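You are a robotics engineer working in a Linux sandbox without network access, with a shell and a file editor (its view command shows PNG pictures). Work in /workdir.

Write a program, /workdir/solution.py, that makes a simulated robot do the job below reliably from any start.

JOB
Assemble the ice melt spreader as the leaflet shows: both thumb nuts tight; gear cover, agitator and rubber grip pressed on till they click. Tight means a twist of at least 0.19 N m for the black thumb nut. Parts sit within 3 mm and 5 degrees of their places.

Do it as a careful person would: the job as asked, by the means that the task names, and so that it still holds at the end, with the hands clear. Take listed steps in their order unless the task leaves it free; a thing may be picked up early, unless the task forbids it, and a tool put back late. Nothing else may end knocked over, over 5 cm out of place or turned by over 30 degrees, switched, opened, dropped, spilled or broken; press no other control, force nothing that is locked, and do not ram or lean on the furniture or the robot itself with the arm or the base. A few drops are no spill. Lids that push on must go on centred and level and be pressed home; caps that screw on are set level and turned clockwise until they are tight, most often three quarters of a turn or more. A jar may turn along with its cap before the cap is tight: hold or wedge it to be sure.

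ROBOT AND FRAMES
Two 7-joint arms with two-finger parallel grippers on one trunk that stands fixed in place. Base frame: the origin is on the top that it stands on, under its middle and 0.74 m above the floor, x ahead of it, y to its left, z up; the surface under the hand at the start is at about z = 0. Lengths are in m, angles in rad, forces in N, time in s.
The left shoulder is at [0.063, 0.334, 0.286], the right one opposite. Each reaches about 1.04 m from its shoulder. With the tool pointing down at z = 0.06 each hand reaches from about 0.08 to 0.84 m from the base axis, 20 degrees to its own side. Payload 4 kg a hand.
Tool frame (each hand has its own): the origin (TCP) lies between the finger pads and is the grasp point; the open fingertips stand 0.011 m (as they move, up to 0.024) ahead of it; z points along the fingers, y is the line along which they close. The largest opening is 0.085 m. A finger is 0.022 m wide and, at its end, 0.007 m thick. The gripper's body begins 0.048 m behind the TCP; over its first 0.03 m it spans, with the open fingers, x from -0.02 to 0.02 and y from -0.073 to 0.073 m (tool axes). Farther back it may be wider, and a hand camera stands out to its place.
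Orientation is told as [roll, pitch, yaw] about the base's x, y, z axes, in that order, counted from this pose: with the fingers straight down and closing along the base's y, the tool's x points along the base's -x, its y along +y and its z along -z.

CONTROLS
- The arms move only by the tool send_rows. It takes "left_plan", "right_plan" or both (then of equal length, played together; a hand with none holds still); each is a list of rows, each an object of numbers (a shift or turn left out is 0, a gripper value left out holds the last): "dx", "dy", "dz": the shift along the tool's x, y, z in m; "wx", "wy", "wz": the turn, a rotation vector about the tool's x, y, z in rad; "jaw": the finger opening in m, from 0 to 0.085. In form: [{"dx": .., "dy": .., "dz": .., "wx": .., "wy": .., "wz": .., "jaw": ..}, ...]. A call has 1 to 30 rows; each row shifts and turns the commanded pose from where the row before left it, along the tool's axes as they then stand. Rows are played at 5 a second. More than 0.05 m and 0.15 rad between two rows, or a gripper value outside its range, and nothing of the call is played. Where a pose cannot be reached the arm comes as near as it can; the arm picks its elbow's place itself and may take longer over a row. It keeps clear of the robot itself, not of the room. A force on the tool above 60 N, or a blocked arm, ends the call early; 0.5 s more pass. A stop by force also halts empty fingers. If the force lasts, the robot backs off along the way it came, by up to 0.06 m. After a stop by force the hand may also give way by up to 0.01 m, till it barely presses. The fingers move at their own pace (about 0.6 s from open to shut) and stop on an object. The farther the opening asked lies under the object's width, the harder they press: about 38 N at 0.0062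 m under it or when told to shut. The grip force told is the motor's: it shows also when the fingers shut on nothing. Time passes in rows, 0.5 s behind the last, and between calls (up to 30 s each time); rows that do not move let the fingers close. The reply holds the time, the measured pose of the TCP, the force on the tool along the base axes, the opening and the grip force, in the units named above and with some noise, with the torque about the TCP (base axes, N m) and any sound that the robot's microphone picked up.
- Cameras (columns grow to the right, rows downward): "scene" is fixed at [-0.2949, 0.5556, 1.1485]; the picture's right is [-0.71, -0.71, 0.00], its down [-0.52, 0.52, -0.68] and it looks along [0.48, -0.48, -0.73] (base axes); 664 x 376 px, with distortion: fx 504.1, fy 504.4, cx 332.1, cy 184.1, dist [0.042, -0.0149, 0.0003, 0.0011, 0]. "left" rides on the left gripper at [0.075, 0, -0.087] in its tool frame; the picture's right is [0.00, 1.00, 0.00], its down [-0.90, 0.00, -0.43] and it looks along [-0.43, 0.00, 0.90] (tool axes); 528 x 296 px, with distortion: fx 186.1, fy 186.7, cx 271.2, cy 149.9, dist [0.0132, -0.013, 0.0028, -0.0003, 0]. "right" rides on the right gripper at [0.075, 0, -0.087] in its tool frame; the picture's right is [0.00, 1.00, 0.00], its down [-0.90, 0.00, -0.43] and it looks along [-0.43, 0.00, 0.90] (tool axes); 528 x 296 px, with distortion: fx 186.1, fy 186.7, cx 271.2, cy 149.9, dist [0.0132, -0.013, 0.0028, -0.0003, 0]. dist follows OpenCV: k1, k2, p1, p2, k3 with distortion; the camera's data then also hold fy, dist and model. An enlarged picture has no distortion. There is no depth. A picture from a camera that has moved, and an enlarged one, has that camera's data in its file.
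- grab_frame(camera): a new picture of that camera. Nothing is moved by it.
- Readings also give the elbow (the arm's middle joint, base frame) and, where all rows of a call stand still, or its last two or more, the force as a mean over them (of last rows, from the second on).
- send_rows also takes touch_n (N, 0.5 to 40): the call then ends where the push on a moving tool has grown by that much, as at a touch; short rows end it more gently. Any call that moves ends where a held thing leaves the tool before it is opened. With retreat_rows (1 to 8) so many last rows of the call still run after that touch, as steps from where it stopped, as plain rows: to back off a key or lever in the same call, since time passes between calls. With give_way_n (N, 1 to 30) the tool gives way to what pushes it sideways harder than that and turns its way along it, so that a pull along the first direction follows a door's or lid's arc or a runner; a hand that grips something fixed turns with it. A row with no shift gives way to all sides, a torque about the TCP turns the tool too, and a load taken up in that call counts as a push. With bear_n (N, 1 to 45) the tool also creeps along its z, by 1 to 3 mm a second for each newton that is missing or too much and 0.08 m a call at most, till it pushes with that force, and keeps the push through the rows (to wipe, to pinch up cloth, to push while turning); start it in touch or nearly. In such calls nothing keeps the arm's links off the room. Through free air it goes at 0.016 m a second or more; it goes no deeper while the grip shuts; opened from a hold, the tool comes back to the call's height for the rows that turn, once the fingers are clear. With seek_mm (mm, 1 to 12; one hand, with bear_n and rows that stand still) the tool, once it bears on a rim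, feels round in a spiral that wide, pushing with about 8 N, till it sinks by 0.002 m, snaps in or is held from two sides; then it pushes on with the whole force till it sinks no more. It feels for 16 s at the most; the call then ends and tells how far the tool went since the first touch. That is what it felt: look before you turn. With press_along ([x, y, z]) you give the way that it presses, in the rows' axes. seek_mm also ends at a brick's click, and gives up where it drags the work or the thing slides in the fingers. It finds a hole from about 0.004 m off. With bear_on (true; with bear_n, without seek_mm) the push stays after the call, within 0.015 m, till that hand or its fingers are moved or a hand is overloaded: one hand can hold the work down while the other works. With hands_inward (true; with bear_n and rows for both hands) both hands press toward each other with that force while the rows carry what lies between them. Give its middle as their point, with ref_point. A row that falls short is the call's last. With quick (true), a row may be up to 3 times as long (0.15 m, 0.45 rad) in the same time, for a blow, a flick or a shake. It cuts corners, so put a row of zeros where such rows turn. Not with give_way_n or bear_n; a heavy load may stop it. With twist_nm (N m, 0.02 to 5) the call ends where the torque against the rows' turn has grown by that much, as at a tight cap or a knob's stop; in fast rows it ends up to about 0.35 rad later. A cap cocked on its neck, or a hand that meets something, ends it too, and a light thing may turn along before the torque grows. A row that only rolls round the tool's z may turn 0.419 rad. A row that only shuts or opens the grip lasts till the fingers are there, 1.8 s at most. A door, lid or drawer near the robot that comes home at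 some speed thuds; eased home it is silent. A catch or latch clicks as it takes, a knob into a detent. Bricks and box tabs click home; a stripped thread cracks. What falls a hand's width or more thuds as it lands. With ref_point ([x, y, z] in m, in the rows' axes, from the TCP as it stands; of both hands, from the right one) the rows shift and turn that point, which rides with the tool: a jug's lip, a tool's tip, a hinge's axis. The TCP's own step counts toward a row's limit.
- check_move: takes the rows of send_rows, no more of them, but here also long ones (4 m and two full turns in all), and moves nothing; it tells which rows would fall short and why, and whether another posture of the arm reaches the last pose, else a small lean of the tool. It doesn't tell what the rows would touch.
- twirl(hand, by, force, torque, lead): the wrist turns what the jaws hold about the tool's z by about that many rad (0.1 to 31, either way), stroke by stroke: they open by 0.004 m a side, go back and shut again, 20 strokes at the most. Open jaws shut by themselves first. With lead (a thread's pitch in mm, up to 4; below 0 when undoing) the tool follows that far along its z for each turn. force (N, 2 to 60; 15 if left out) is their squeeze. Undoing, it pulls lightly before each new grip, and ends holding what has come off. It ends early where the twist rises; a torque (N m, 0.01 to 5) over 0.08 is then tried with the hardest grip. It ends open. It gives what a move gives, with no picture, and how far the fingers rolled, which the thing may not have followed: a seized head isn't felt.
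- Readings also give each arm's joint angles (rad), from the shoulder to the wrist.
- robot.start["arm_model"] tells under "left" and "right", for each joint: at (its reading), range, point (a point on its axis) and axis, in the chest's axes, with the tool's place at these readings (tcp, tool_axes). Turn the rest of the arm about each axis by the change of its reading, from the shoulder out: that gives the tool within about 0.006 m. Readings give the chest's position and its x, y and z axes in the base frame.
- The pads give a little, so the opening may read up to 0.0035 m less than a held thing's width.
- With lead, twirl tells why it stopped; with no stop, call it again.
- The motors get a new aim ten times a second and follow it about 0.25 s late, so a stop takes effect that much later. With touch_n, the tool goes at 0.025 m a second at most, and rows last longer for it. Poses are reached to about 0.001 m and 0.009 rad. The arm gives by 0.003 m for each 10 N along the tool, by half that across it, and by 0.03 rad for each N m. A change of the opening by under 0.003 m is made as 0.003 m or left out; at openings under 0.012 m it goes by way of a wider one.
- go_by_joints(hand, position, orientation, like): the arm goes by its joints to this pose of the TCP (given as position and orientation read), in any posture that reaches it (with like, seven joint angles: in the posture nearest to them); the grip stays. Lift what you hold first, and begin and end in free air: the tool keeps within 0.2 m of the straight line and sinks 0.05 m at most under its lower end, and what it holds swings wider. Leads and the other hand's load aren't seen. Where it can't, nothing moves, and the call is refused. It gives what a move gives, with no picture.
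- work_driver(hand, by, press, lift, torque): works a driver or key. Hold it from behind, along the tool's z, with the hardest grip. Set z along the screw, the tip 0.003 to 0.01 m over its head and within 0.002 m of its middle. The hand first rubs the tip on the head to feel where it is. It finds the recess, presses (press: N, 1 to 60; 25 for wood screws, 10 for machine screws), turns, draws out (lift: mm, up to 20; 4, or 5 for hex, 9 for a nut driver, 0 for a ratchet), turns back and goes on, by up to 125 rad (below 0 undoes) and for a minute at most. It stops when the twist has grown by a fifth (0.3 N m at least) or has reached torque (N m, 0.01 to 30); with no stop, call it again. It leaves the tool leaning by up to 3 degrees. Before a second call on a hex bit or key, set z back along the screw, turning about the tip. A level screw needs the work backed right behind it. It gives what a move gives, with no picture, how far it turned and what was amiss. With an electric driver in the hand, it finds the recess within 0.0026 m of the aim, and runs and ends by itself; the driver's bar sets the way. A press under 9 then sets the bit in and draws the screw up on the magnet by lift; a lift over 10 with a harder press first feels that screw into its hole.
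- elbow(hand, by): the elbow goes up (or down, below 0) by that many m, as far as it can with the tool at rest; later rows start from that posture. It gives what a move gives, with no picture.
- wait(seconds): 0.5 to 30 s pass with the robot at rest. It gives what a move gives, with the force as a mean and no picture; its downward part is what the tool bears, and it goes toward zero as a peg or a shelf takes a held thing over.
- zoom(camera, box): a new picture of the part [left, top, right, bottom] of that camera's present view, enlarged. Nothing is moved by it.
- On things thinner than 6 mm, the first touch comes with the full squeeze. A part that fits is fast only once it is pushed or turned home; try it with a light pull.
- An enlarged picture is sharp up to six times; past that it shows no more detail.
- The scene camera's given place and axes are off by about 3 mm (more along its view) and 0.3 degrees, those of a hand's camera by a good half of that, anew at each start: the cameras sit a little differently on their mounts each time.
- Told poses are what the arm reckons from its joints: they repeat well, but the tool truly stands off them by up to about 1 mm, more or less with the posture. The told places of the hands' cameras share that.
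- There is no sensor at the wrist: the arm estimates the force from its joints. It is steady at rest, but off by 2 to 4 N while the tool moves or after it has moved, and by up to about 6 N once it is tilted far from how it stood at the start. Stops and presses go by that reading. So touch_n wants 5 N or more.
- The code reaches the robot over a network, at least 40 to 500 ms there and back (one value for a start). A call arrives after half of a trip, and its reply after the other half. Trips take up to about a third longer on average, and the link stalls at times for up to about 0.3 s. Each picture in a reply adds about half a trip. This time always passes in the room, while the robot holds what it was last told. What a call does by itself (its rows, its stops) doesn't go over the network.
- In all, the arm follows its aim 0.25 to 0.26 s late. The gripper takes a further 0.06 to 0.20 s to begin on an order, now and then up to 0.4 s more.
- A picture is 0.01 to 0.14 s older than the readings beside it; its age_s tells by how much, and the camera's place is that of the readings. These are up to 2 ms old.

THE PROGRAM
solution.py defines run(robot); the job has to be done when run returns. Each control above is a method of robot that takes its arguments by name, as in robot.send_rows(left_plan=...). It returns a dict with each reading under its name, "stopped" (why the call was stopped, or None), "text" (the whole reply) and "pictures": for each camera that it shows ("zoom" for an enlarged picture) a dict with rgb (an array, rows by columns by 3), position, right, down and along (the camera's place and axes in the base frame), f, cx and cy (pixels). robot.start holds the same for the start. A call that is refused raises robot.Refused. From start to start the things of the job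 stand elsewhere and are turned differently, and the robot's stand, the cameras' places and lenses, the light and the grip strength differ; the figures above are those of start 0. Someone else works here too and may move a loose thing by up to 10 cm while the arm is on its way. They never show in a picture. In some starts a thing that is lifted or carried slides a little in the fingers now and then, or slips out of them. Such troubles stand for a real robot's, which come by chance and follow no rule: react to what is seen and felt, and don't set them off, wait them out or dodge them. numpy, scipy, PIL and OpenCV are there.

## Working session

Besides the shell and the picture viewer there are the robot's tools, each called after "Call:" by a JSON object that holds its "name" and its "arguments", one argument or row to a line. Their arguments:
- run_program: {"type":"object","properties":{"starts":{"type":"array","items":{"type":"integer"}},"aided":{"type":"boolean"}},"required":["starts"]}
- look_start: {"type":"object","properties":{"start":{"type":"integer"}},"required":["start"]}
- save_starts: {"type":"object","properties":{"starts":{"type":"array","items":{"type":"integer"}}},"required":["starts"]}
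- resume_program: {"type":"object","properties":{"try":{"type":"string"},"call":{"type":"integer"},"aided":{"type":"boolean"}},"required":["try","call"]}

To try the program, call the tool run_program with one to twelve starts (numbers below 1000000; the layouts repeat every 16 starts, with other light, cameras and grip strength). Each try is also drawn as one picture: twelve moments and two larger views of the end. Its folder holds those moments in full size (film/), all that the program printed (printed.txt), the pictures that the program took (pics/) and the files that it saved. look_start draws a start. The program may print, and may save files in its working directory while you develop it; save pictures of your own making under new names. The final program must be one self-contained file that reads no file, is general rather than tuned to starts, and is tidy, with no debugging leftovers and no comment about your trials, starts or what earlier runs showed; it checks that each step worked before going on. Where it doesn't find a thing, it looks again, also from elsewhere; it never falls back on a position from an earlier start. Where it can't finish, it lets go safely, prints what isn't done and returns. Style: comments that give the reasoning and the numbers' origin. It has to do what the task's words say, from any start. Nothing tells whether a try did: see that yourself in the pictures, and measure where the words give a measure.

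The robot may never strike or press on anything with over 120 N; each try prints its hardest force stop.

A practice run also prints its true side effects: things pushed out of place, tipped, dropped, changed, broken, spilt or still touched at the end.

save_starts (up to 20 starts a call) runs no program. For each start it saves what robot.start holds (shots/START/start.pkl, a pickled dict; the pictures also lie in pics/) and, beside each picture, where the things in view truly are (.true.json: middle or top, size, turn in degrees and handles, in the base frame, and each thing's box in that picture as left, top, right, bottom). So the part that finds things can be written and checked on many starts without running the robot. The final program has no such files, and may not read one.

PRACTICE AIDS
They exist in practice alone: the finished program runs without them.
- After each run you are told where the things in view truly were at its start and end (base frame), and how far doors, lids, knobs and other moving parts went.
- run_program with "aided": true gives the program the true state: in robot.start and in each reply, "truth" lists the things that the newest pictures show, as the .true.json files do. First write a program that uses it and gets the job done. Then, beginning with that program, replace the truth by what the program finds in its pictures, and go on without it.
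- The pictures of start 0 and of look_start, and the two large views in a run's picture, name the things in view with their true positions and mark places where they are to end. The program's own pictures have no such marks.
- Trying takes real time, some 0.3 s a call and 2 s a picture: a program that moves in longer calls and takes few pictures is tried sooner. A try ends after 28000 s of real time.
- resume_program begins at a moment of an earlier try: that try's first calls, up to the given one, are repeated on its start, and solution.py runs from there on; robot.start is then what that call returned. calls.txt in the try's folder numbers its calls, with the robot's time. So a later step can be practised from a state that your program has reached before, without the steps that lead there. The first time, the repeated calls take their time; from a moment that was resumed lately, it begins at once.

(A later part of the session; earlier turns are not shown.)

Call:
{"name": "run_program", "arguments": {
  "starts": [466,467,468,469,470,471,472,473,479,481]
}}

```text
start 466: the program ran to its end; ended at 1743 s after 764 calls; force stops 0; side effects: none; picture: runs/110_start466/film.png
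truly, at the start (base frame, m): spreader body middle [0.373, -0.178, 0.061], turned 136.0 degrees; gear spindle middle [0.338, 0.029, 0.064], turned -47.0 degrees; gear crank middle [0.445, -0.347, 0.025], turned 31.0 degrees; spinner disc middle [0.071, 0.172, 0.011], turned -86.0 degrees; hopper deck middle [0.218, 0.238, 0.009], turned 158.0 degrees; flow disc middle [0.075, -0.097, 0.01], turned -39.0 degrees; hopper middle [0.688, -0.429, 0.04], turned 83.0 degrees; lump sieve middle [0.49, -0.629, 0.012], turned 161.0 degrees; gear cover middle [0.217, -0.021, 0.018], turned 88.0 degrees; black thumb nut middle [0.099, -0.189, 0.008], turned 57.0 degrees; black thumb nut middle [0.142, -0.063, 0.008], turned 25.0 degrees; agitator middle [0.369, -0.409, 0.009], turned -137.0 degrees; rubber grip middle [0.219, -0.361, 0.015], turned 9.0 degrees; spreader leaflet middle [0.526, 0.064, 0.133], turned -47.0 degrees; spindle holder middle [0.338, 0.029, 0.008], turned -47.0 degrees; crank rest middle [0.606, -0.238, 0.027], turned -45.0 degrees
truly, at the end (base frame, m): spreader body middle [0.368, -0.179, 0.061], turned 132.0 degrees; gear crank middle [0.31, -0.116, 0.038], turned 133.0 degrees; spinner disc middle [0.351, -0.159, 0.097], turned 45.0 degrees; hopper deck middle [0.351, -0.16, 0.118], turned -48.0 degrees; flow disc middle [0.351, -0.159, 0.123], turned 133.0 degrees; hopper middle [0.351, -0.16, 0.154], turned -54.0 degrees; lump sieve middle [0.351, -0.16, 0.184], turned 42.0 degrees; gear cover middle [0.346, -0.154, 0.068], turned 132.0 degrees; black thumb nut middle [0.415, -0.171, 0.121], turned -29.0 degrees; black thumb nut middle [0.286, -0.148, 0.121], turned -76.0 degrees; agitator middle [0.351, -0.159, 0.142], turned -46.0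 degrees; rubber grip middle [0.42, -0.237, 0.073], turned 177.0 degrees; spindle holder middle [0.338, 0.029, 0.008], turned -47.0 degrees; spreader leaflet middle [0.526, 0.064, 0.133], turned -47.0 degrees; crank rest middle [0.606, -0.238, 0.027], turned -45.0 degrees
Mishap: the gear cover is not where it was.
Mishap: the rubber grip has slipped out.
The spreader is assembled.

start 467: the program ran to its end; ended at 1700 s after 823 calls; force stops 0; side effects: none; picture: runs/110_start467/film.png
truly, at the start (base frame, m): spreader body middle [0.379, 0.228, 0.061], turned 114.0 degrees; gear spindle middle [0.451, 0.389, 0.064], turned -85.0 degrees; gear crank middle [0.385, -0.115, 0.025], turned 107.0 degrees; spinner disc middle [0.228, 0.533, 0.011], turned 73.0 degrees; hopper deck middle [0.403, 0.622, 0.009], turned 61.0 degrees; flow disc middle [0.299, 0.38, 0.01], turned -178.0 degrees; hopper middle [0.623, -0.199, 0.04], turned -109.0 degrees; lump sieve middle [0.221, -0.289, 0.012], turned -26.0 degrees; gear cover middle [0.149, 0.178, 0.018], turned 155.0 degrees; black thumb nut middle [0.152, -0.002, 0.008], turned 133.0 degrees; black thumb nut middle [0.211, 0.319, 0.008], turned 116.0 degrees; agitator middle [0.519, 0.053, 0.009], turned 11.0 degrees; rubber grip middle [0.481, -0.264, 0.015], turned -5.0 degrees; spindle holder middle [0.451, 0.389, 0.008], turned -85.0 degrees; crank rest middle [0.51, -0.047, 0.027], turned -90.0 degrees; spreader leaflet middle [0.671, 0.138, 0.133], turned -90.0 degrees
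truly, at the end (base frame, m): spreader body middle [0.38, 0.227, 0.061], turned 88.0 degrees; gear crank middle [0.384, 0.312, 0.038], turned 88.0 degrees; spinner disc middle [0.382, 0.253, 0.097], turned -3.0 degrees; hopper deck middle [0.382, 0.252, 0.118], turned -92.0 degrees; flow disc middle [0.382, 0.253, 0.123], turned 86.0 degrees; hopper middle [0.382, 0.253, 0.154], turned -72.0 degrees; lump sieve middle [0.382, 0.253, 0.184], turned -122.0 degrees; gear cover middle [0.381, 0.26, 0.068], turned 88.0 degrees; black thumb nut middle [0.343, 0.306, 0.121], turned 145.0 degrees; black thumb nut middle [0.419, 0.199, 0.121], turned -153.0 degrees; agitator middle [0.381, 0.253, 0.142], turned -93.0 degrees; rubber grip middle [0.377, 0.149, 0.073], turned -62.0 degrees; spindle holder middle [0.451, 0.389, 0.008], turned -85.0 degrees; spreader leaflet middle [0.671, 0.138, 0.133], turned -90.0 degrees; crank rest middle [0.51, -0.047, 0.027], turned -90.0 degrees
Mishap: the agitator has slipped out.
The spreader is assembled.

start 468: the program ran to its end; ended at 1841 s after 866 calls; force stops 0; side effects: none; picture: runs/110_start468/film.png
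truly, at the start (base frame, m): spreader body middle [0.238, -0.208, 0.061], turned -72.0 degrees; gear spindle middle [0.33, -0.027, 0.064], turned -62.0 degrees; gear crank middle [0.302, -0.45, 0.025], turned -95.0 degrees; spinner disc middle [0.184, 0.219, 0.011], turned -11.0 degrees; hopper deck middle [0.561, 0.274, 0.009], turned 30.0 degrees; flow disc middle [0.428, -0.103, 0.01], turned 106.0 degrees; hopper middle [0.551, -0.564, 0.04], turned -131.0 degrees; lump sieve middle [0.073, -0.501, 0.012], turned -97.0 degrees; gear cover middle [0.16, 0.045, 0.018], turned 141.0 degrees; black thumb nut middle [0.287, 0.097, 0.008], turned 122.0 degrees; black thumb nut middle [0.196, -0.06, 0.008], turned -76.0 degrees; agitator middle [0.045, -0.157, 0.009], turned -93.0 degrees; rubber grip middle [0.179, -0.372, 0.015], turned -7.0 degrees; spreader leaflet middle [0.618, -0.143, 0.133], turned -86.0 degrees; crank rest middle [0.46, -0.297, 0.027], turned -90.0 degrees; spindle holder middle [0.33, -0.027, 0.008], turned -62.0 degrees
truly, at the end (base frame, m): spreader body middle [0.241, -0.208, 0.061], turned -75.0 degrees; gear crank middle [0.265, -0.291, 0.038], turned -74.0 degrees; spinner disc middle [0.248, -0.233, 0.097], turned 16.0 degrees; hopper deck middle [0.248, -0.234, 0.118], turned -75.0 degrees; flow disc middle [0.248, -0.233, 0.123], turned 105.0 degrees; hopper middle [0.248, -0.233, 0.154], turned 110.0 degrees; lump sieve middle [0.248, -0.234, 0.184], turned 16.0 degrees; gear cover middle [0.25, -0.24, 0.068], turned -75.0 degrees; black thumb nut middle [0.196, -0.193, 0.121], turned 101.0 degrees; black thumb nut middle [0.301, -0.272, 0.121], turned 18.0 degrees; agitator middle [0.248, -0.233, 0.142], turned -75.0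 degrees; rubber grip middle [0.221, -0.132, 0.073], turned 61.0 degrees; crank rest middle [0.46, -0.297, 0.027], turned -90.0 degrees; spindle holder middle [0.33, -0.027, 0.008], turned -62.0 degrees; spreader leaflet middle [0.618, -0.143, 0.133], turned -86.0 degrees
Mishap: the black thumb nut is not where it was.
Mishap: the rubber grip is not where it was.
The spreader is assembled.

start 469: the program ran to its end; ended at 1434 s after 673 calls; force stops 0; side effects: none; picture: runs/110_start469/film.png
truly, at the start (base frame, m): spreader body middle [0.435, -0.201, 0.061], turned -7.0 degrees; gear spindle middle [0.418, -0.022, 0.064], turned -97.0 degrees; gear crank middle [0.28, -0.361, 0.025], turned 149.0 degrees; spinner disc middle [0.144, 0.155, 0.011], turned 155.0 degrees; hopper deck middle [0.544, 0.219, 0.009], turned 157.0 degrees; flow disc middle [0.531, 0.076, 0.01], turned -96.0 degrees; hopper middle [0.532, -0.491, 0.04], turned -143.0 degrees; lump sieve middle [0.22, -0.561, 0.012], turned 21.0 degrees; gear cover middle [0.228, -0.222, 0.018], turned -151.0 degrees; black thumb nut middle [0.306, -0.067, 0.008], turned 127.0 degrees; black thumb nut middle [0.384, -0.354, 0.008], turned -28.0 degrees; agitator middle [0.399, -0.522, 0.009], turned -8.0 degrees; rubber grip middle [0.133, -0.103, 0.015], turned 7.0 degrees; spindle holder middle [0.418, -0.022, 0.008], turned -97.0 degrees; crank rest middle [0.51, -0.347, 0.027], turned -90.0 degrees; spreader leaflet middle [0.682, -0.164, 0.133], turned -90.0 degrees
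truly, at the end (base frame, m): spreader body middle [0.434, -0.198, 0.061], turned -36.0 degrees; gear spindle middle [0.455, -0.213, 0.084], turned 54.0 degrees; gear crank middle [0.504, -0.249, 0.038], turned -36.0 degrees; spinner disc middle [0.456, -0.214, 0.097], turned 144.0 degrees; hopper deck middle [0.455, -0.214, 0.118], turned -36.0 degrees; flow disc middle [0.456, -0.213, 0.123], turned -36.0 degrees; hopper middle [0.456, -0.214, 0.154], turned -59.0 degrees; lump sieve middle [0.456, -0.213, 0.184], turned 174.0 degrees; gear cover middle [0.461, -0.218, 0.068], turned -36.0 degrees; black thumb nut middle [0.39, -0.215, 0.121], turned 43.0 degrees; agitator middle [0.455, -0.213, 0.142], turned -36.0 degrees; rubber grip middle [0.371, -0.152, 0.073], turned 174.0 degrees; spreader leaflet middle [0.682, -0.164, 0.133], turned -90.0 degrees; crank rest middle [0.51, -0.347, 0.027], turned -90.0 degrees; spindle holder middle [0.418, -0.022, 0.008], turned -97.0 degrees
The spreader is assembled.

start 470: the program ran to its end; ended at 1633 s after 767 calls; force stops 0; side effects: none; picture: runs/110_start470/film.png
truly, at the start (base frame, m): spreader body middle [0.341, 0.303, 0.061], turned -4.0 degrees; gear spindle middle [0.477, 0.43, 0.064], turned -100.0 degrees; gear crank middle [0.593, -0.037, 0.025], turned 82.0 degrees; spinner disc middle [0.301, 0.458, 0.011], turned 40.0 degrees; hopper deck middle [0.479, 0.574, 0.009], turned -114.0 degrees; flow disc middle [0.178, 0.39, 0.01], turned -130.0 degrees; hopper middle [0.559, -0.173, 0.04], turned -86.0 degrees; lump sieve middle [0.145, 0.028, 0.012], turned 26.0 degrees; gear cover middle [0.131, 0.547, 0.018], turned -100.0 degrees; black thumb nut middle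 [0.354, 0.102, 0.008], turned -63.0 degrees; black thumb nut middle [0.439, 0.16, 0.008], turned -57.0 degrees; agitator middle [0.283, 0.164, 0.009], turned 55.0 degrees; rubber grip middle [0.41, -0.008, 0.015], turned 111.0 degrees; crank rest middle [0.51, 0.053, 0.027], turned -90.0 degrees; spreader leaflet middle [0.661, 0.266, 0.133], turned -88.0 degrees
truly, at the end (base frame, m): spreader body middle [0.341, 0.306, 0.061], turned -7.0 degrees; gear crank middle [0.427, 0.297, 0.038], turned -6.0 degrees; spinner disc middle [0.367, 0.304, 0.097], turned -7.0 degrees; hopper deck middle [0.368, 0.303, 0.118], turned 173.0 degrees; flow disc middle [0.367, 0.304, 0.123], turned 174.0 degrees; hopper middle [0.368, 0.304, 0.154], turned 132.0 degrees; lump sieve middle [0.367, 0.303, 0.184], turned 53.0 degrees; gear cover middle [0.374, 0.303, 0.068], turned -7.0 degrees; black thumb nut middle [0.311, 0.269, 0.121], turned -85.0 degrees; agitator middle [0.367, 0.304, 0.142], turned -9.0 degrees; rubber grip middle [0.264, 0.315, 0.073], turned -144.0 degrees; spindle holder middle [0.477, 0.43, 0.008], turned -100.0 degrees; spreader leaflet middle [0.661, 0.266, 0.133], turned -88.0 degrees; crank rest middle [0.51, 0.053, 0.027], turned -90.0 degrees
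Mishap: the right arm finds no free way.
Mishap: the lump sieve is not where it was.
The spreader is assembled.

start 471: the program ran to its end; ended at 2090 s after 939 calls; force stops 0; side effects: none; picture: runs/110_start471/film.png
truly, at the start (base frame, m): spreader body middle [0.368, -0.236, 0.061], turned 46.0 degrees; gear spindle middle [0.31, 0.03, 0.064], turned -46.0 degrees; gear crank middle [0.481, -0.384, 0.025], turned 32.0 degrees; spinner disc middle [0.071, 0.079, 0.011], turned 46.0 degrees; hopper deck middle [0.16, 0.234, 0.009], turned 84.0 degrees; flow disc middle [0.214, 0.003, 0.01], turned -92.0 degrees; hopper middle [0.701, -0.313, 0.04], turned -144.0 degrees; lump sieve middle [0.419, -0.518, 0.012], turned -164.0 degrees; gear cover middle [0.128, -0.053, 0.018], turned 142.0 degrees; black thumb nut middle [0.428, -0.305, 0.008], turned 22.0 degrees; agitator middle [0.347, -0.056, 0.009], turned 58.0 degrees; rubber grip middle [0.235, -0.207, 0.015], turned 100.0 degrees; spreader leaflet middle [0.507, 0.081, 0.133], turned -50.0 degrees; spindle holder middle [0.31, 0.03, 0.008], turned -46.0 degrees; crank rest middle [0.535, -0.168, 0.027], turned -45.0 degrees
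truly, at the end (base frame, m): spreader body middle [0.366, -0.235, 0.061], turned 46.0 degrees; gear crank middle [0.426, -0.173, 0.038], turned 46.0 degrees; spinner disc middle [0.384, -0.217, 0.097], turned 46.0 degrees; hopper deck middle [0.384, -0.217, 0.119], turned -134.0 degrees; flow disc middle [0.384, -0.217, 0.124], turned -133.0 degrees; hopper middle [0.383, -0.217, 0.154], turned 48.0 degrees; lump sieve middle [0.384, -0.216, 0.184], turned -134.0 degrees; gear cover middle [0.388, -0.212, 0.068], turned 46.0 degrees; black thumb nut middle [0.376, -0.282, 0.121], turned -28.0 degrees; black thumb nut middle [0.391, -0.151, 0.121], turned -177.0 degrees; agitator middle [0.384, -0.217, 0.142], turned 46.0 degrees; rubber grip middle [0.312, -0.292, 0.073], turned -90.0 degrees; crank rest middle [0.535, -0.168, 0.027], turned -45.0 degrees; spindle holder middle [0.31, 0.03, 0.008], turned -46.0 degrees; spreader leaflet middle [0.507, 0.081, 0.133], turned -50.0 degrees
Mishap: the hopper deck does not go on.
Mishap: the hopper deck is askew in the fingers.
Mishap: the hopper deck has slipped out.
Mishap: the hopper deck has slipped out.
Mishap: the flow disc is turned.
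The spreader is assembled.

start 472: the program ran to its end; ended at 1696 s after 767 calls; force stops 0; side effects: none; picture: runs/110_start472/film.png
truly, at the start (base frame, m): spreader body middle [0.4, -0.126, 0.061], turned 60.0 degrees; gear spindle middle [0.259, 0.079, 0.064], turned -11.0 degrees; gear crank middle [0.652, -0.151, 0.038], turned -42.0 degrees; spinner disc middle [0.214, -0.038, 0.011], turned 120.0 degrees; hopper deck middle [0.228, 0.262, 0.009], turned -122.0 degrees; flow disc middle [0.189, -0.16, 0.01], turned -36.0 degrees; hopper middle [0.53, -0.308, 0.04], turned 169.0 degrees; lump sieve middle [0.237, -0.413, 0.012], turned 33.0 degrees; gear cover middle [0.211, -0.259, 0.018], turned -144.0 degrees; black thumb nut middle [0.169, 0.046, 0.008], turned 26.0 degrees; black thumb nut middle [0.347, 0.039, 0.008], turned -102.0 degrees; agitator middle [0.477, -0.429, 0.009], turned -39.0 degrees; rubber grip middle [0.793, -0.18, 0.015], turned -105.0 degrees; spreader leaflet middle [0.53, 0.138, 0.133], turned -45.0 degrees; spindle holder middle [0.259, 0.079, 0.008], turned -11.0 degrees; crank rest middle [0.642, -0.142, 0.027], turned -42.0 degrees
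truly, at the end (base frame, m): spreader body middle [0.397, -0.123, 0.061], turned 59.0 degrees; gear spindle middle [0.41, -0.101, 0.084], turned -30.0 degrees; gear crank middle [0.441, -0.049, 0.038], turned 59.0 degrees; spinner disc middle [0.41, -0.101, 0.097], turned -120.0 degrees; hopper deck middle [0.41, -0.101, 0.118], turned 59.0 degrees; flow disc middle [0.41, -0.101, 0.123], turned -121.0 degrees; hopper middle [0.41, -0.102, 0.154], turned -149.0 degrees; lump sieve middle [0.41, -0.102, 0.184], turned 59.0 degrees; gear cover middle [0.414, -0.095, 0.068], turned 59.0 degrees; black thumb nut middle [0.402, -0.036, 0.121], turned -46.0 degrees; black thumb nut middle [0.418, -0.166, 0.121], turned -117.0 degrees; agitator middle [0.41, -0.101, 0.142], turned -121.0 degrees; rubber grip middle [0.357, -0.19, 0.073], turned -60.0 degrees; spreader leaflet middle [0.53, 0.138, 0.133], turned -45.0 degrees; spindle holder middle [0.259, 0.079, 0.008], turned -11.0 degrees; crank rest middle [0.642, -0.142, 0.027], turned -41.0 degrees
Mishap: the gear crank is not home.
Mishap: the spinner disc is turned.
Mishap: the flow disc is turned.
The spreader is assembled.

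start 473: the program ran to its end; ended at 1929 s after 939 calls; force stops 0; side effects: none; picture: runs/110_start473/film.png
truly, at the start (base frame, m): spreader body middle [0.353, -0.068, 0.061], turned 4.0 degrees; gear spindle middle [0.465, 0.05, 0.064], turned -124.0 degrees; gear crank middle [0.324, -0.373, 0.025], turned -153.0 degrees; spinner disc middle [0.235, 0.106, 0.011], turned -106.0 degrees; hopper deck middle [0.535, 0.25, 0.009], turned -144.0 degrees; flow disc middle [0.369, 0.186, 0.01], turned 39.0 degrees; hopper middle [0.542, -0.5, 0.04], turned -125.0 degrees; lump sieve middle [0.192, -0.513, 0.012], turned -13.0 degrees; gear cover middle [0.177, -0.13, 0.018], turned 79.0 degrees; black thumb nut middle [0.527, -0.076, 0.008], turned 162.0 degrees; black thumb nut middle [0.485, -0.17, 0.008], turned 38.0 degrees; agitator middle [0.459, -0.241, 0.009], turned -176.0 degrees; rubber grip middle [0.284, -0.17, 0.015], turned 2.0 degrees; spreader leaflet middle [0.674, -0.1, 0.133], turned -90.0 degrees; spindle holder middle [0.465, 0.05, 0.008], turned -124.0 degrees; crank rest middle [0.51, -0.297, 0.027], turned -90.0 degrees
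truly, at the end (base frame, m): spreader body middle [0.353, -0.067, 0.061], turned 3.0 degrees; gear crank middle [0.438, -0.064, 0.038], turned 3.0 degrees; spinner disc middle [0.379, -0.066, 0.097], turned -87.0 degrees; hopper deck middle [0.379, -0.067, 0.119], turned -177.0 degrees; flow disc middle [0.38, -0.066, 0.124], turned -177.0 degrees; hopper middle [0.379, -0.066, 0.154], turned -122.0 degrees; lump sieve middle [0.38, -0.066, 0.184], turned 3.0 degrees; gear cover middle [0.386, -0.066, 0.068], turned 3.0 degrees; black thumb nut middle [0.329, -0.108, 0.121], turned -147.0 degrees; black thumb nut middle [0.429, -0.024, 0.121], turned 177.0 degrees; agitator middle [0.379, -0.066, 0.142], turned 2.0 degrees; spindle holder middle [0.465, 0.05, 0.008], turned -124.0 degrees; spreader leaflet middle [0.674, -0.1, 0.133], turned -90.0 degrees; crank rest middle [0.51, -0.297, 0.027], turned -90.0 degrees
Mishap: the gear spindle has slipped out.
Mishap: the gear spindle is not where it was.
Mishap: the spinner disc has slipped out.
Mishap: the spinner disc is turned.
The spreader is assembled.

start 479: the program ran to its end; ended at 1896 s after 817 calls; force stops 0; side effects: none; picture: runs/110_start479/film.png
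truly, at the start (base frame, m): spreader body middle [0.169, 0.162, 0.061], turned 121.0 degrees; gear spindle middle [0.404, 0.359, 0.064], turned -91.0 degrees; gear crank middle [0.274, -0.107, 0.025], turned 106.0 degrees; spinner disc middle [0.202, 0.586, 0.011], turned 117.0 degrees; hopper deck middle [0.471, 0.49, 0.009], turned -84.0 degrees; flow disc middle [0.368, 0.214, 0.01], turned -112.0 degrees; hopper middle [0.343, -0.313, 0.04], turned -72.0 degrees; lump sieve middle [0.062, -0.153, 0.012], turned -90.0 degrees; gear cover middle [0.177, 0.338, 0.018], turned 88.0 degrees; black thumb nut middle [0.224, 0.008, 0.008], turned -38.0 degrees; black thumb nut middle [0.204, 0.443, 0.008], turned 111.0 degrees; agitator middle [0.301, 0.109, 0.009], turned 124.0 degrees; rubber grip middle [0.31, -0.013, 0.015], turned 0.0 degrees; crank rest middle [0.41, -0.047, 0.027], turned -90.0 degrees; spreader leaflet middle [0.572, 0.15, 0.133], turned -92.0 degrees; spindle holder middle [0.404, 0.359, 0.008], turned -91.0 degrees
truly, at the end (base frame, m): spreader body middle [0.169, 0.159, 0.061], turned 170.0 degrees; gear crank middle [0.084, 0.174, 0.038], turned 170.0 degrees; spinner disc middle [0.144, 0.163, 0.097], turned -9.0 degrees; hopper deck middle [0.144, 0.163, 0.118], turned 170.0 degrees; flow disc middle [0.144, 0.163, 0.123], turned 169.0 degrees; hopper middle [0.144, 0.163, 0.154], turned -172.0 degrees; lump sieve middle [0.143, 0.164, 0.184], turned -70.0 degrees; gear cover middle [0.137, 0.164, 0.068], turned 170.0 degrees; black thumb nut middle [0.202, 0.194, 0.121], turned -5.0 degrees; black thumb nut middle [0.086, 0.133, 0.121], turned -129.0 degrees; agitator middle [0.144, 0.163, 0.142], turned 169.0 degrees; rubber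 grip middle [0.246, 0.145, 0.073], turned 3.0 degrees; spindle holder middle [0.404, 0.359, 0.008], turned -91.0 degrees; crank rest middle [0.41, -0.047, 0.027], turned -90.0 degrees
Mishap: the spinner disc is turned.
Mishap: the flow disc is turned.
The spreader is assembled.

start 481: the program ran to its end; ended at 1469 s after 706 calls; force stops 0; side effects: none; picture: runs/110_start481/film.png
truly, at the start (base frame, m): spreader body middle [0.43, -0.114, 0.061], turned 8.0 degrees; gear spindle middle [0.377, 0.18, 0.064], turned -91.0 degrees; gear crank middle [0.511, -0.264, 0.038], turned -86.0 degrees; spinner disc middle [0.336, 0.417, 0.011], turned -147.0 degrees; hopper deck middle [0.522, 0.261, 0.009], turned -8.0 degrees; flow disc middle [0.397, 0.038, 0.01], turned -37.0 degrees; hopper middle [0.571, -0.444, 0.04], turned -81.0 degrees; lump sieve middle [0.304, -0.509, 0.012], turned -154.0 degrees; gear cover middle [0.163, -0.013, 0.018], turned -54.0 degrees; black thumb nut middle [0.306, -0.009, 0.008], turned -158.0 degrees; black thumb nut middle [0.142, 0.163, 0.008], turned -104.0 degrees; agitator middle [0.222, -0.186, 0.009], turned 98.0 degrees; rubber grip middle [0.383, -0.334, 0.015], turned 41.0 degrees; crank rest middle [0.51, -0.251, 0.027], turned -86.0 degrees; spindle holder middle [0.377, 0.18, 0.008], turned -91.0 degrees; spreader leaflet middle [0.666, -0.036, 0.133], turned -91.0 degrees
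truly, at the end (base frame, m): spreader body middle [0.428, -0.113, 0.061], turned 2.0 degrees; gear spindle middle [0.455, -0.112, 0.084], turned 62.0 degrees; spinner disc middle [0.455, -0.112, 0.097], turned 2.0 degrees; hopper deck middle [0.455, -0.113, 0.118], turned -178.0 degrees; flow disc middle [0.455, -0.112, 0.123], turned -178.0 degrees; hopper middle [0.455, -0.112, 0.154], turned -71.0 degrees; lump sieve middle [0.455, -0.111, 0.184], turned 2.0 degrees; gear cover middle [0.461, -0.112, 0.068], turned 2.0 degrees; black thumb nut middle [0.404, -0.153, 0.121], turned -112.0 degrees; black thumb nut middle [0.505, -0.07, 0.121], turned 109.0 degrees; agitator middle [0.455, -0.112, 0.142], turned 1.0 degrees; rubber grip middle [0.351, -0.115, 0.073], turned -161.0 degrees; spreader leaflet middle [0.666, -0.036, 0.133], turned -91.0 degrees; crank rest middle [0.51, -0.251, 0.027], turned -86.0 degrees; spindle holder middle [0.377, 0.18, 0.008], turned -91.0 degrees
The spreader is assembled.
```

```bash
cd /workdir; md5sum solution.py runs/110_start466/solution.py; cat /tmp/sh.py; for s in 469 470 473 481; do echo $s; ls runs/110_start$s/pics/*.png | wc -l; ls runs/110_start$s/pics/*.png | tail -12 | xargs -n1 basename | tr '\n' ' '; echo; done; ls runs/110_start469/film
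```

```text
b5cccd7074a86b93bf38c56854878b03  solution.py
b5cccd7074a86b93bf38c56854878b03  runs/110_start466/solution.py
import cv2,numpy as np,sys
d=sys.argv[1]; cols=int(sys.argv[2]); ims=[]
for n in sys.argv[3:]:
    im=cv2.imread(f'{d}/pics/{int(n):03d}_zoom.png'); w=1320//cols; im=cv2.resize(im,(w,w*370//660),interpolation=cv2.INTER_AREA)
    im=(255*(im/255.)**0.7).astype(np.uint8); cv2.putText(im,str(n),(4,16),0,0.6,(0,0,255),1); ims.append(im)
while len(ims)%cols: ims.append(ims[0]*0)
cv2.imwrite('/tmp/a.png',np.vstack([np.hstack(ims[i:i+cols]) for i in range(0,len(ims),cols)]))
469
190
689_zoom.png 695_zoom.png 697_zoom.png 699_zoom.png 702_zoom.png 709_zoom.png 710_zoom.png 711_zoom.png 713_zoom.png 714_zoom.png 722_zoom.png 723_zoom.png 
470
200
788_zoom.png 792_zoom.png 794_zoom.png 796_zoom.png 799_zoom.png 806_zoom.png 807_zoom.png 808_zoom.png 811_zoom.png 812_zoom.png 820_zoom.png 821_zoom.png 
473
284
958_zoom.png 965_zoom.png 967_zoom.png 969_zoom.png 972_zoom.png 979_zoom.png 980_zoom.png 981_zoom.png 983_zoom.png 984_zoom.png 993_zoom.png 994_zoom.png 
481
203
725_zoom.png 731_zoom.png 733_zoom.png 735_zoom.png 738_zoom.png 744_zoom.png 745_zoom.png 746_zoom.png 748_zoom.png 749_zoom.png 758_zoom.png 759_zoom.png 
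00_0s.png
01_43s.png
02_103s.png
03_162s.png
04_232s.png
05_321s.png
06_499s.png
07_705s.png
08_874s.png
09_1035s.png
10_1284s.png
11_1434s.png
```

```bash
cd /workdir && python3 - <<'EOF'
import cv2,numpy as np,glob
ims=[]
for s in (469,470,473,481):
    fs=sorted(glob.glob(f'runs/110_start{s}/pics/*_zoom.png'),key=lambda f:int(f.split('/')[-1].split('_')[0]))
    row=[]
    for f in (fs[-2],fs[-7]):
        im=cv2.resize(cv2.imread(f),(660,370),interpolation=cv2.INTER_AREA); im=(255*(im/255.)**0.7).astype(np.uint8)
        cv2.putText(im,f'{s} {f.split("/")[-1]}',(4,16),0,0.6,(0,0,255),1); row.append(im)
    ims.append(np.hstack(row))
cv2.imwrite('/tmp/a.png',np.vstack(ims))
EOF
```

```text
(no output)
```

View /tmp/a.png

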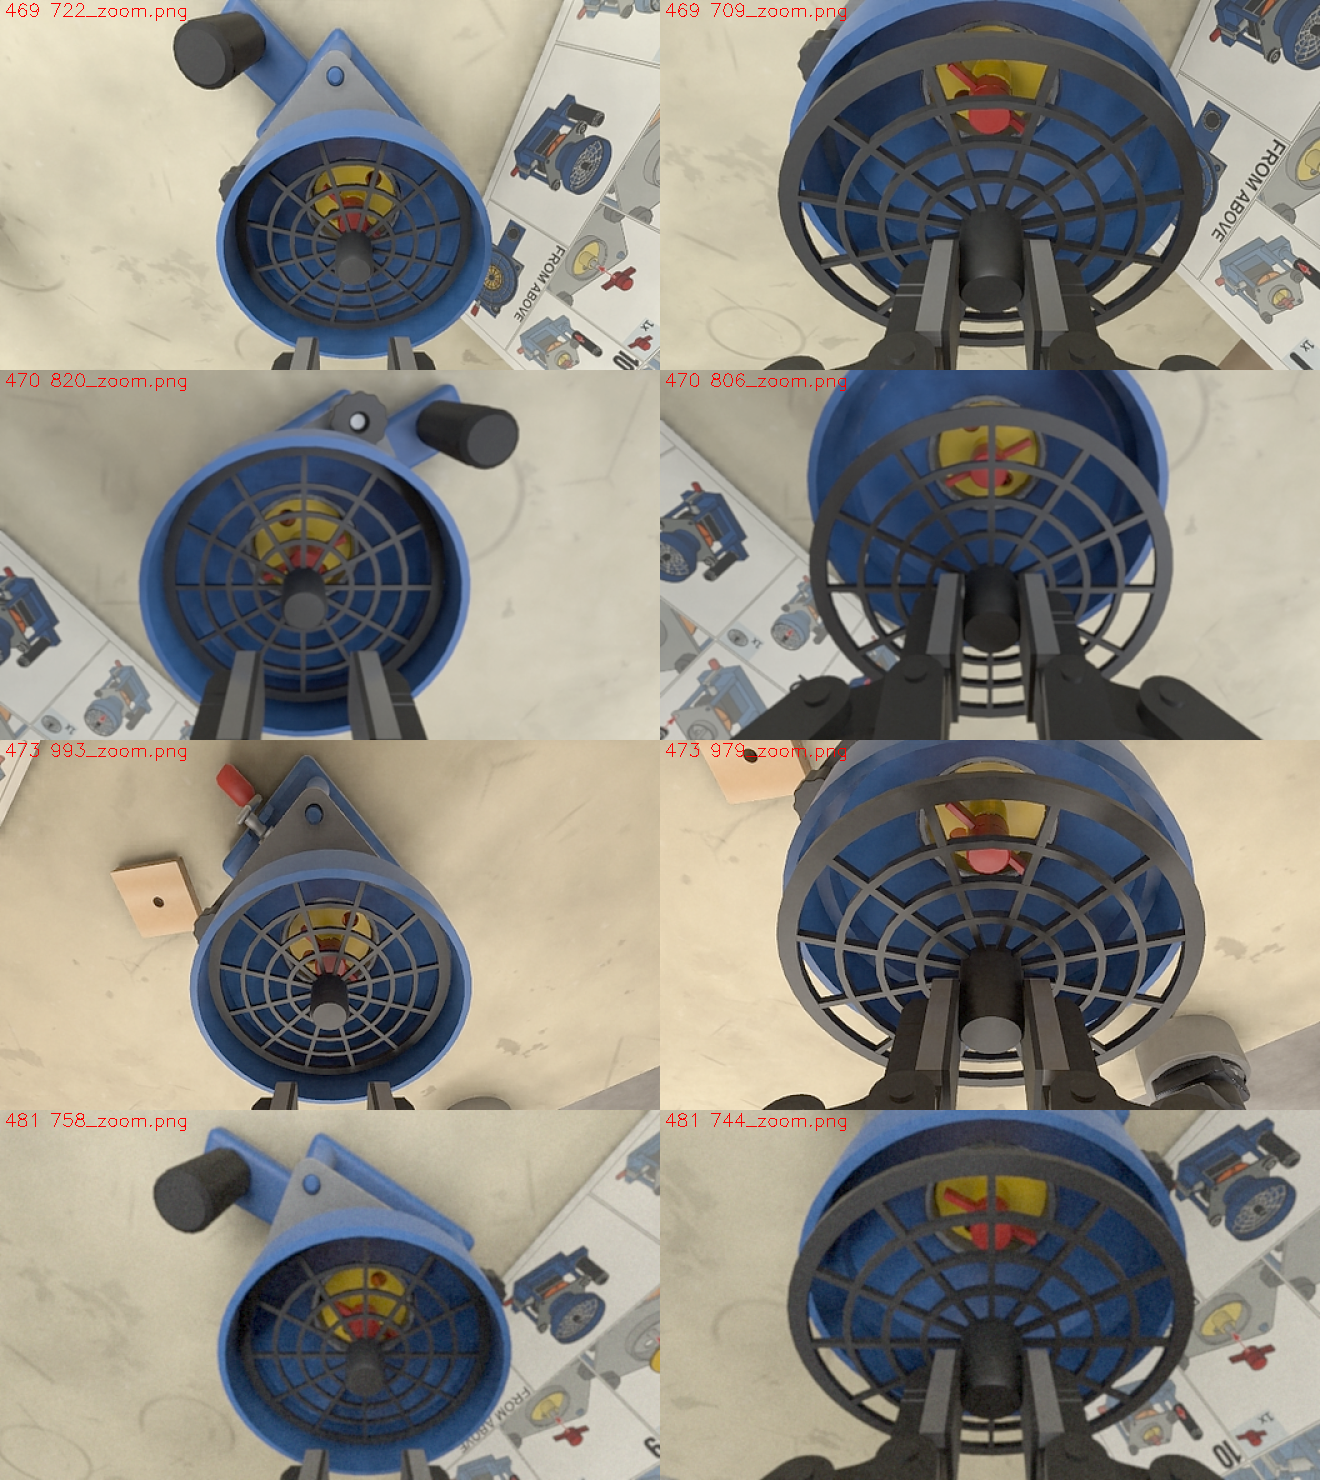

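```bash
cd /workdir && python3 - <<'EOF'
import cv2,numpy as np,glob
ims=[]
for s in (469,470,473,481):
    fs=sorted(glob.glob(f'runs/110_start{s}/pics/*_zoom.png'),key=lambda f:int(f.split('/')[-1].split('_')[0]))
    row=[]
    ks={470:(-24,-28,-30,-32,-34,-36,-44,-46)}.get(s,(-18,-20,-22,-26,-28,-30,-38,-40))
    for f in [fs[k] for k in ks]:
        im=cv2.resize(cv2.imread(f),(350,196),interpolation=cv2.INTER_AREA); im=(255*(im/255.)**0.7).astype(np.uint8)
        cv2.putText(im,f'{s} {f.split("/")[-1][:4]}',(4,16),0,0.55,(0,0,255),1); row.append(im)
    ims+= [np.hstack(row[:4]),np.hstack(row[4:])]
cv2.imwrite('/tmp/a.png',np.vstack(ims))
EOF
```

```text
(no output)
```

View /tmp/a.png

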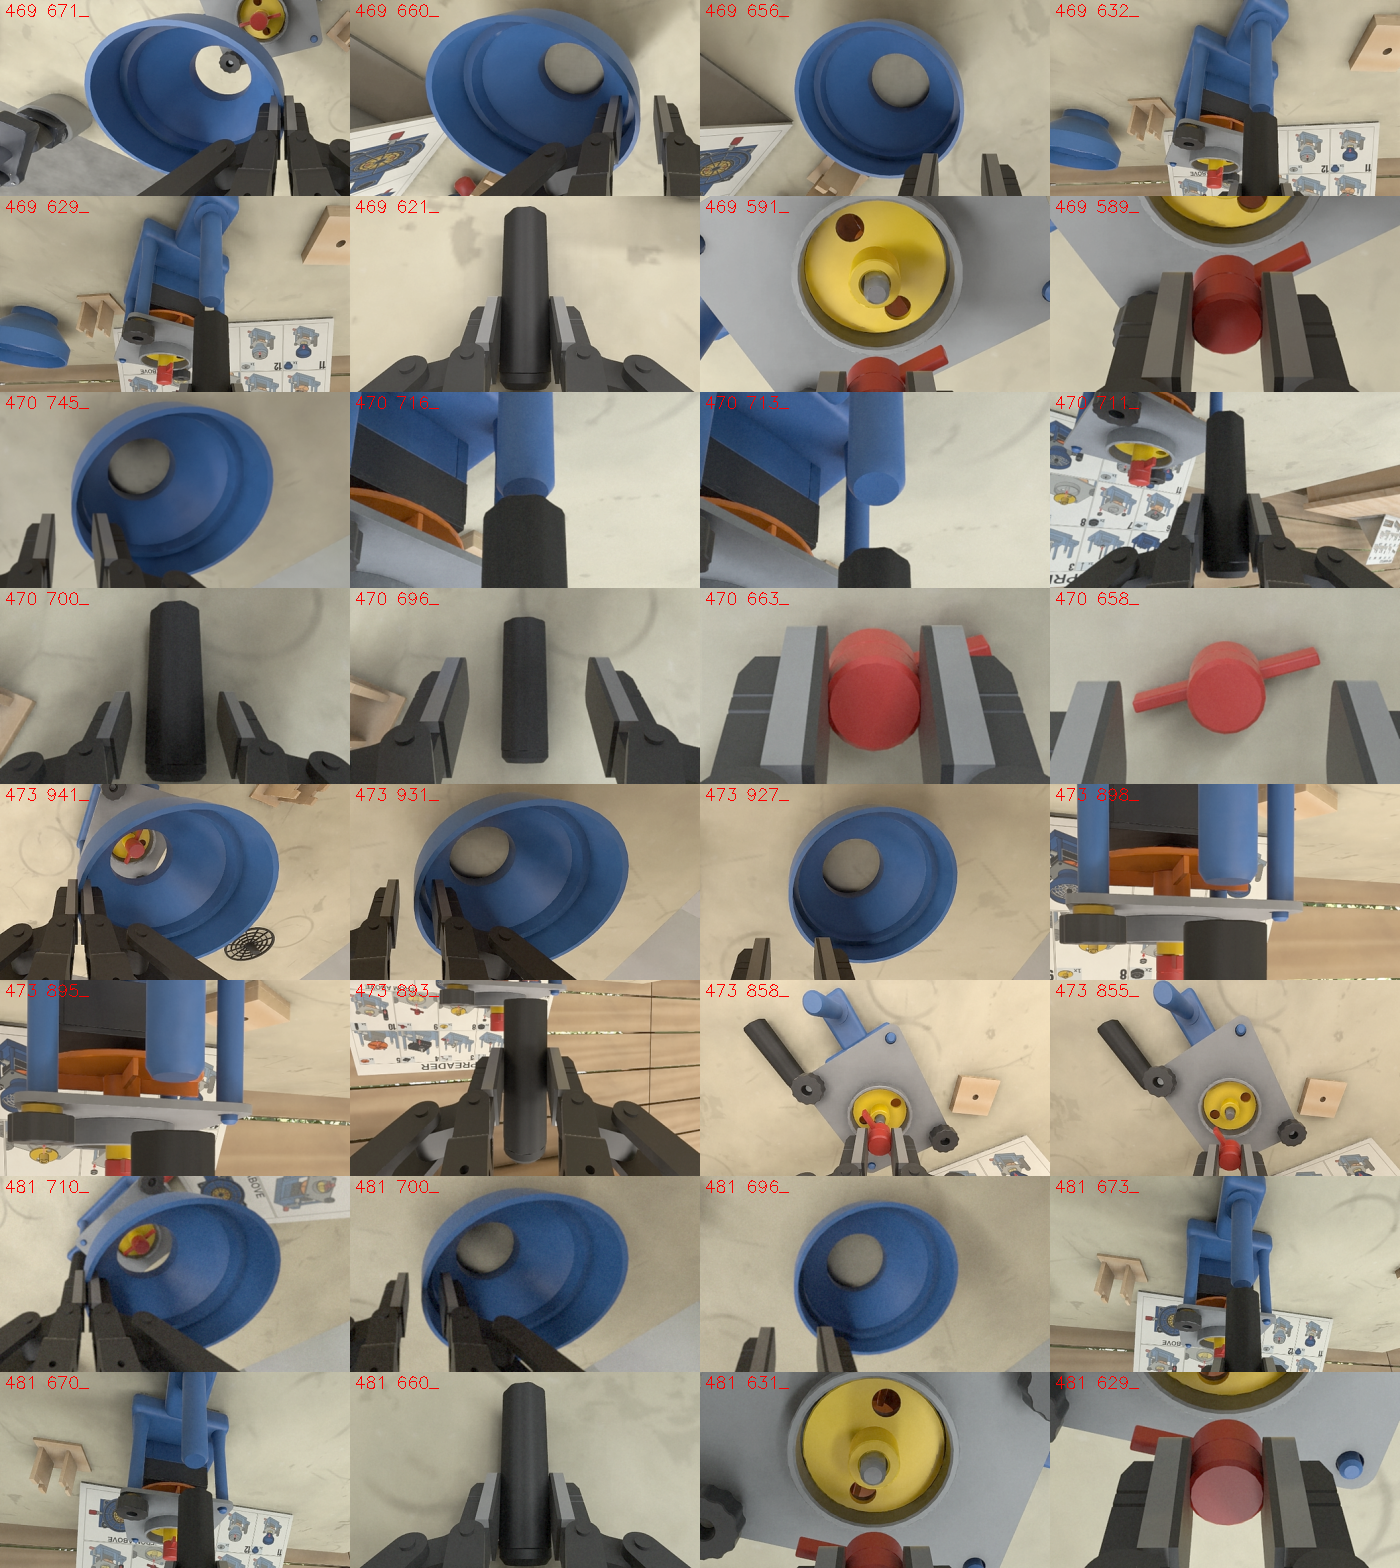

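```bash
cd /workdir && python3 - <<'EOF'
import cv2,numpy as np,glob
ims=[]
for s,ks in ((470,(-39,-41,-42,-19)),(473,(-23,-24,-14,-15)),(481,(-33,-34,-35,-41))):
    fs=sorted(glob.glob(f'runs/110_start{s}/pics/*_zoom.png'),key=lambda f:int(f.split('/')[-1].split('_')[0]))
    row=[]
    for f in [fs[k] for k in ks]:
        im=cv2.resize(cv2.imread(f),(400,224),interpolation=cv2.INTER_AREA); im=(255*(im/255.)**0.7).astype(np.uint8)
        cv2.putText(im,f'{s} {f.split("/")[-1][:4]}',(4,16),0,0.55,(0,0,255),1); row.append(im)
    ims+= [np.hstack(row)]
cv2.imwrite('/tmp/a.png',np.vstack(ims))
EOF
grep -n -i "DEV\|trial\|start [0-9]\|open(\|pickle\|truth" solution.py | head
```

```text
(no output)
```

View /tmp/a.png

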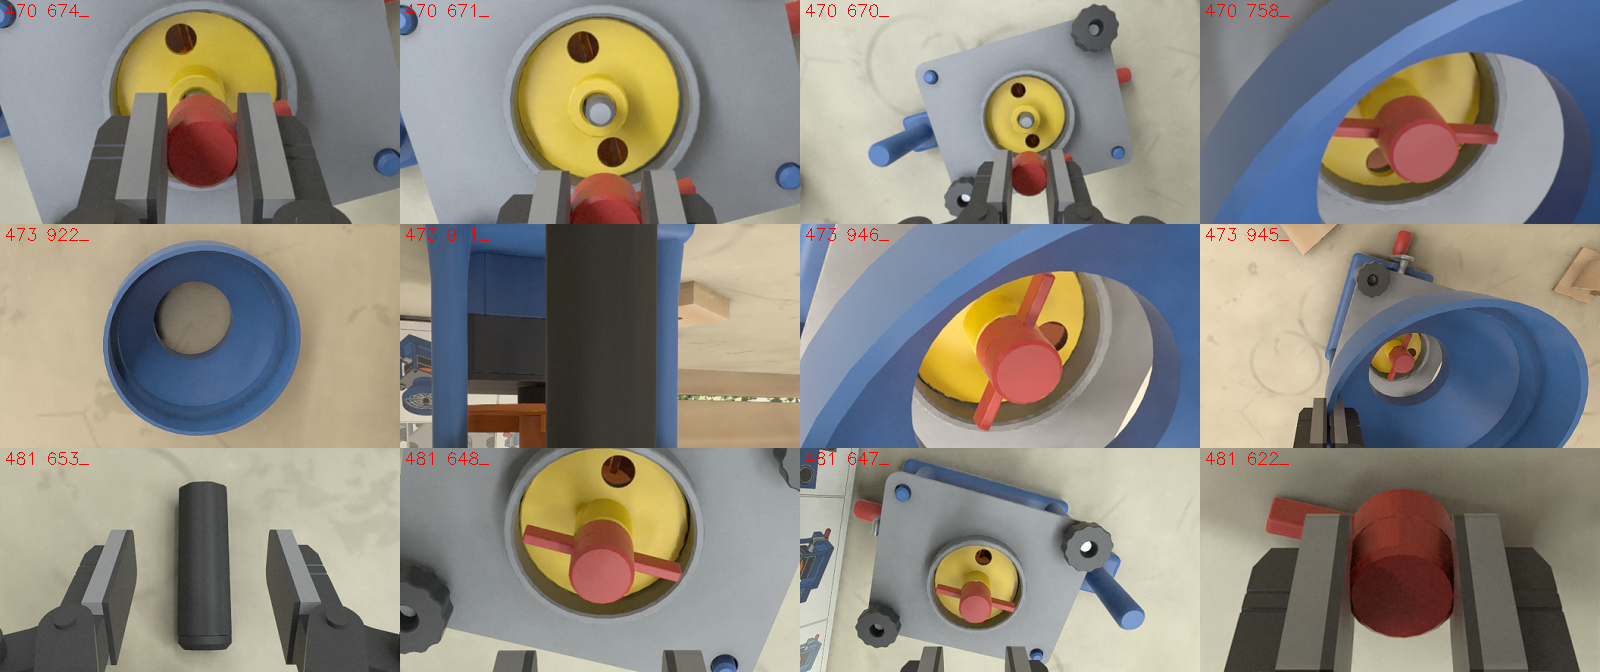

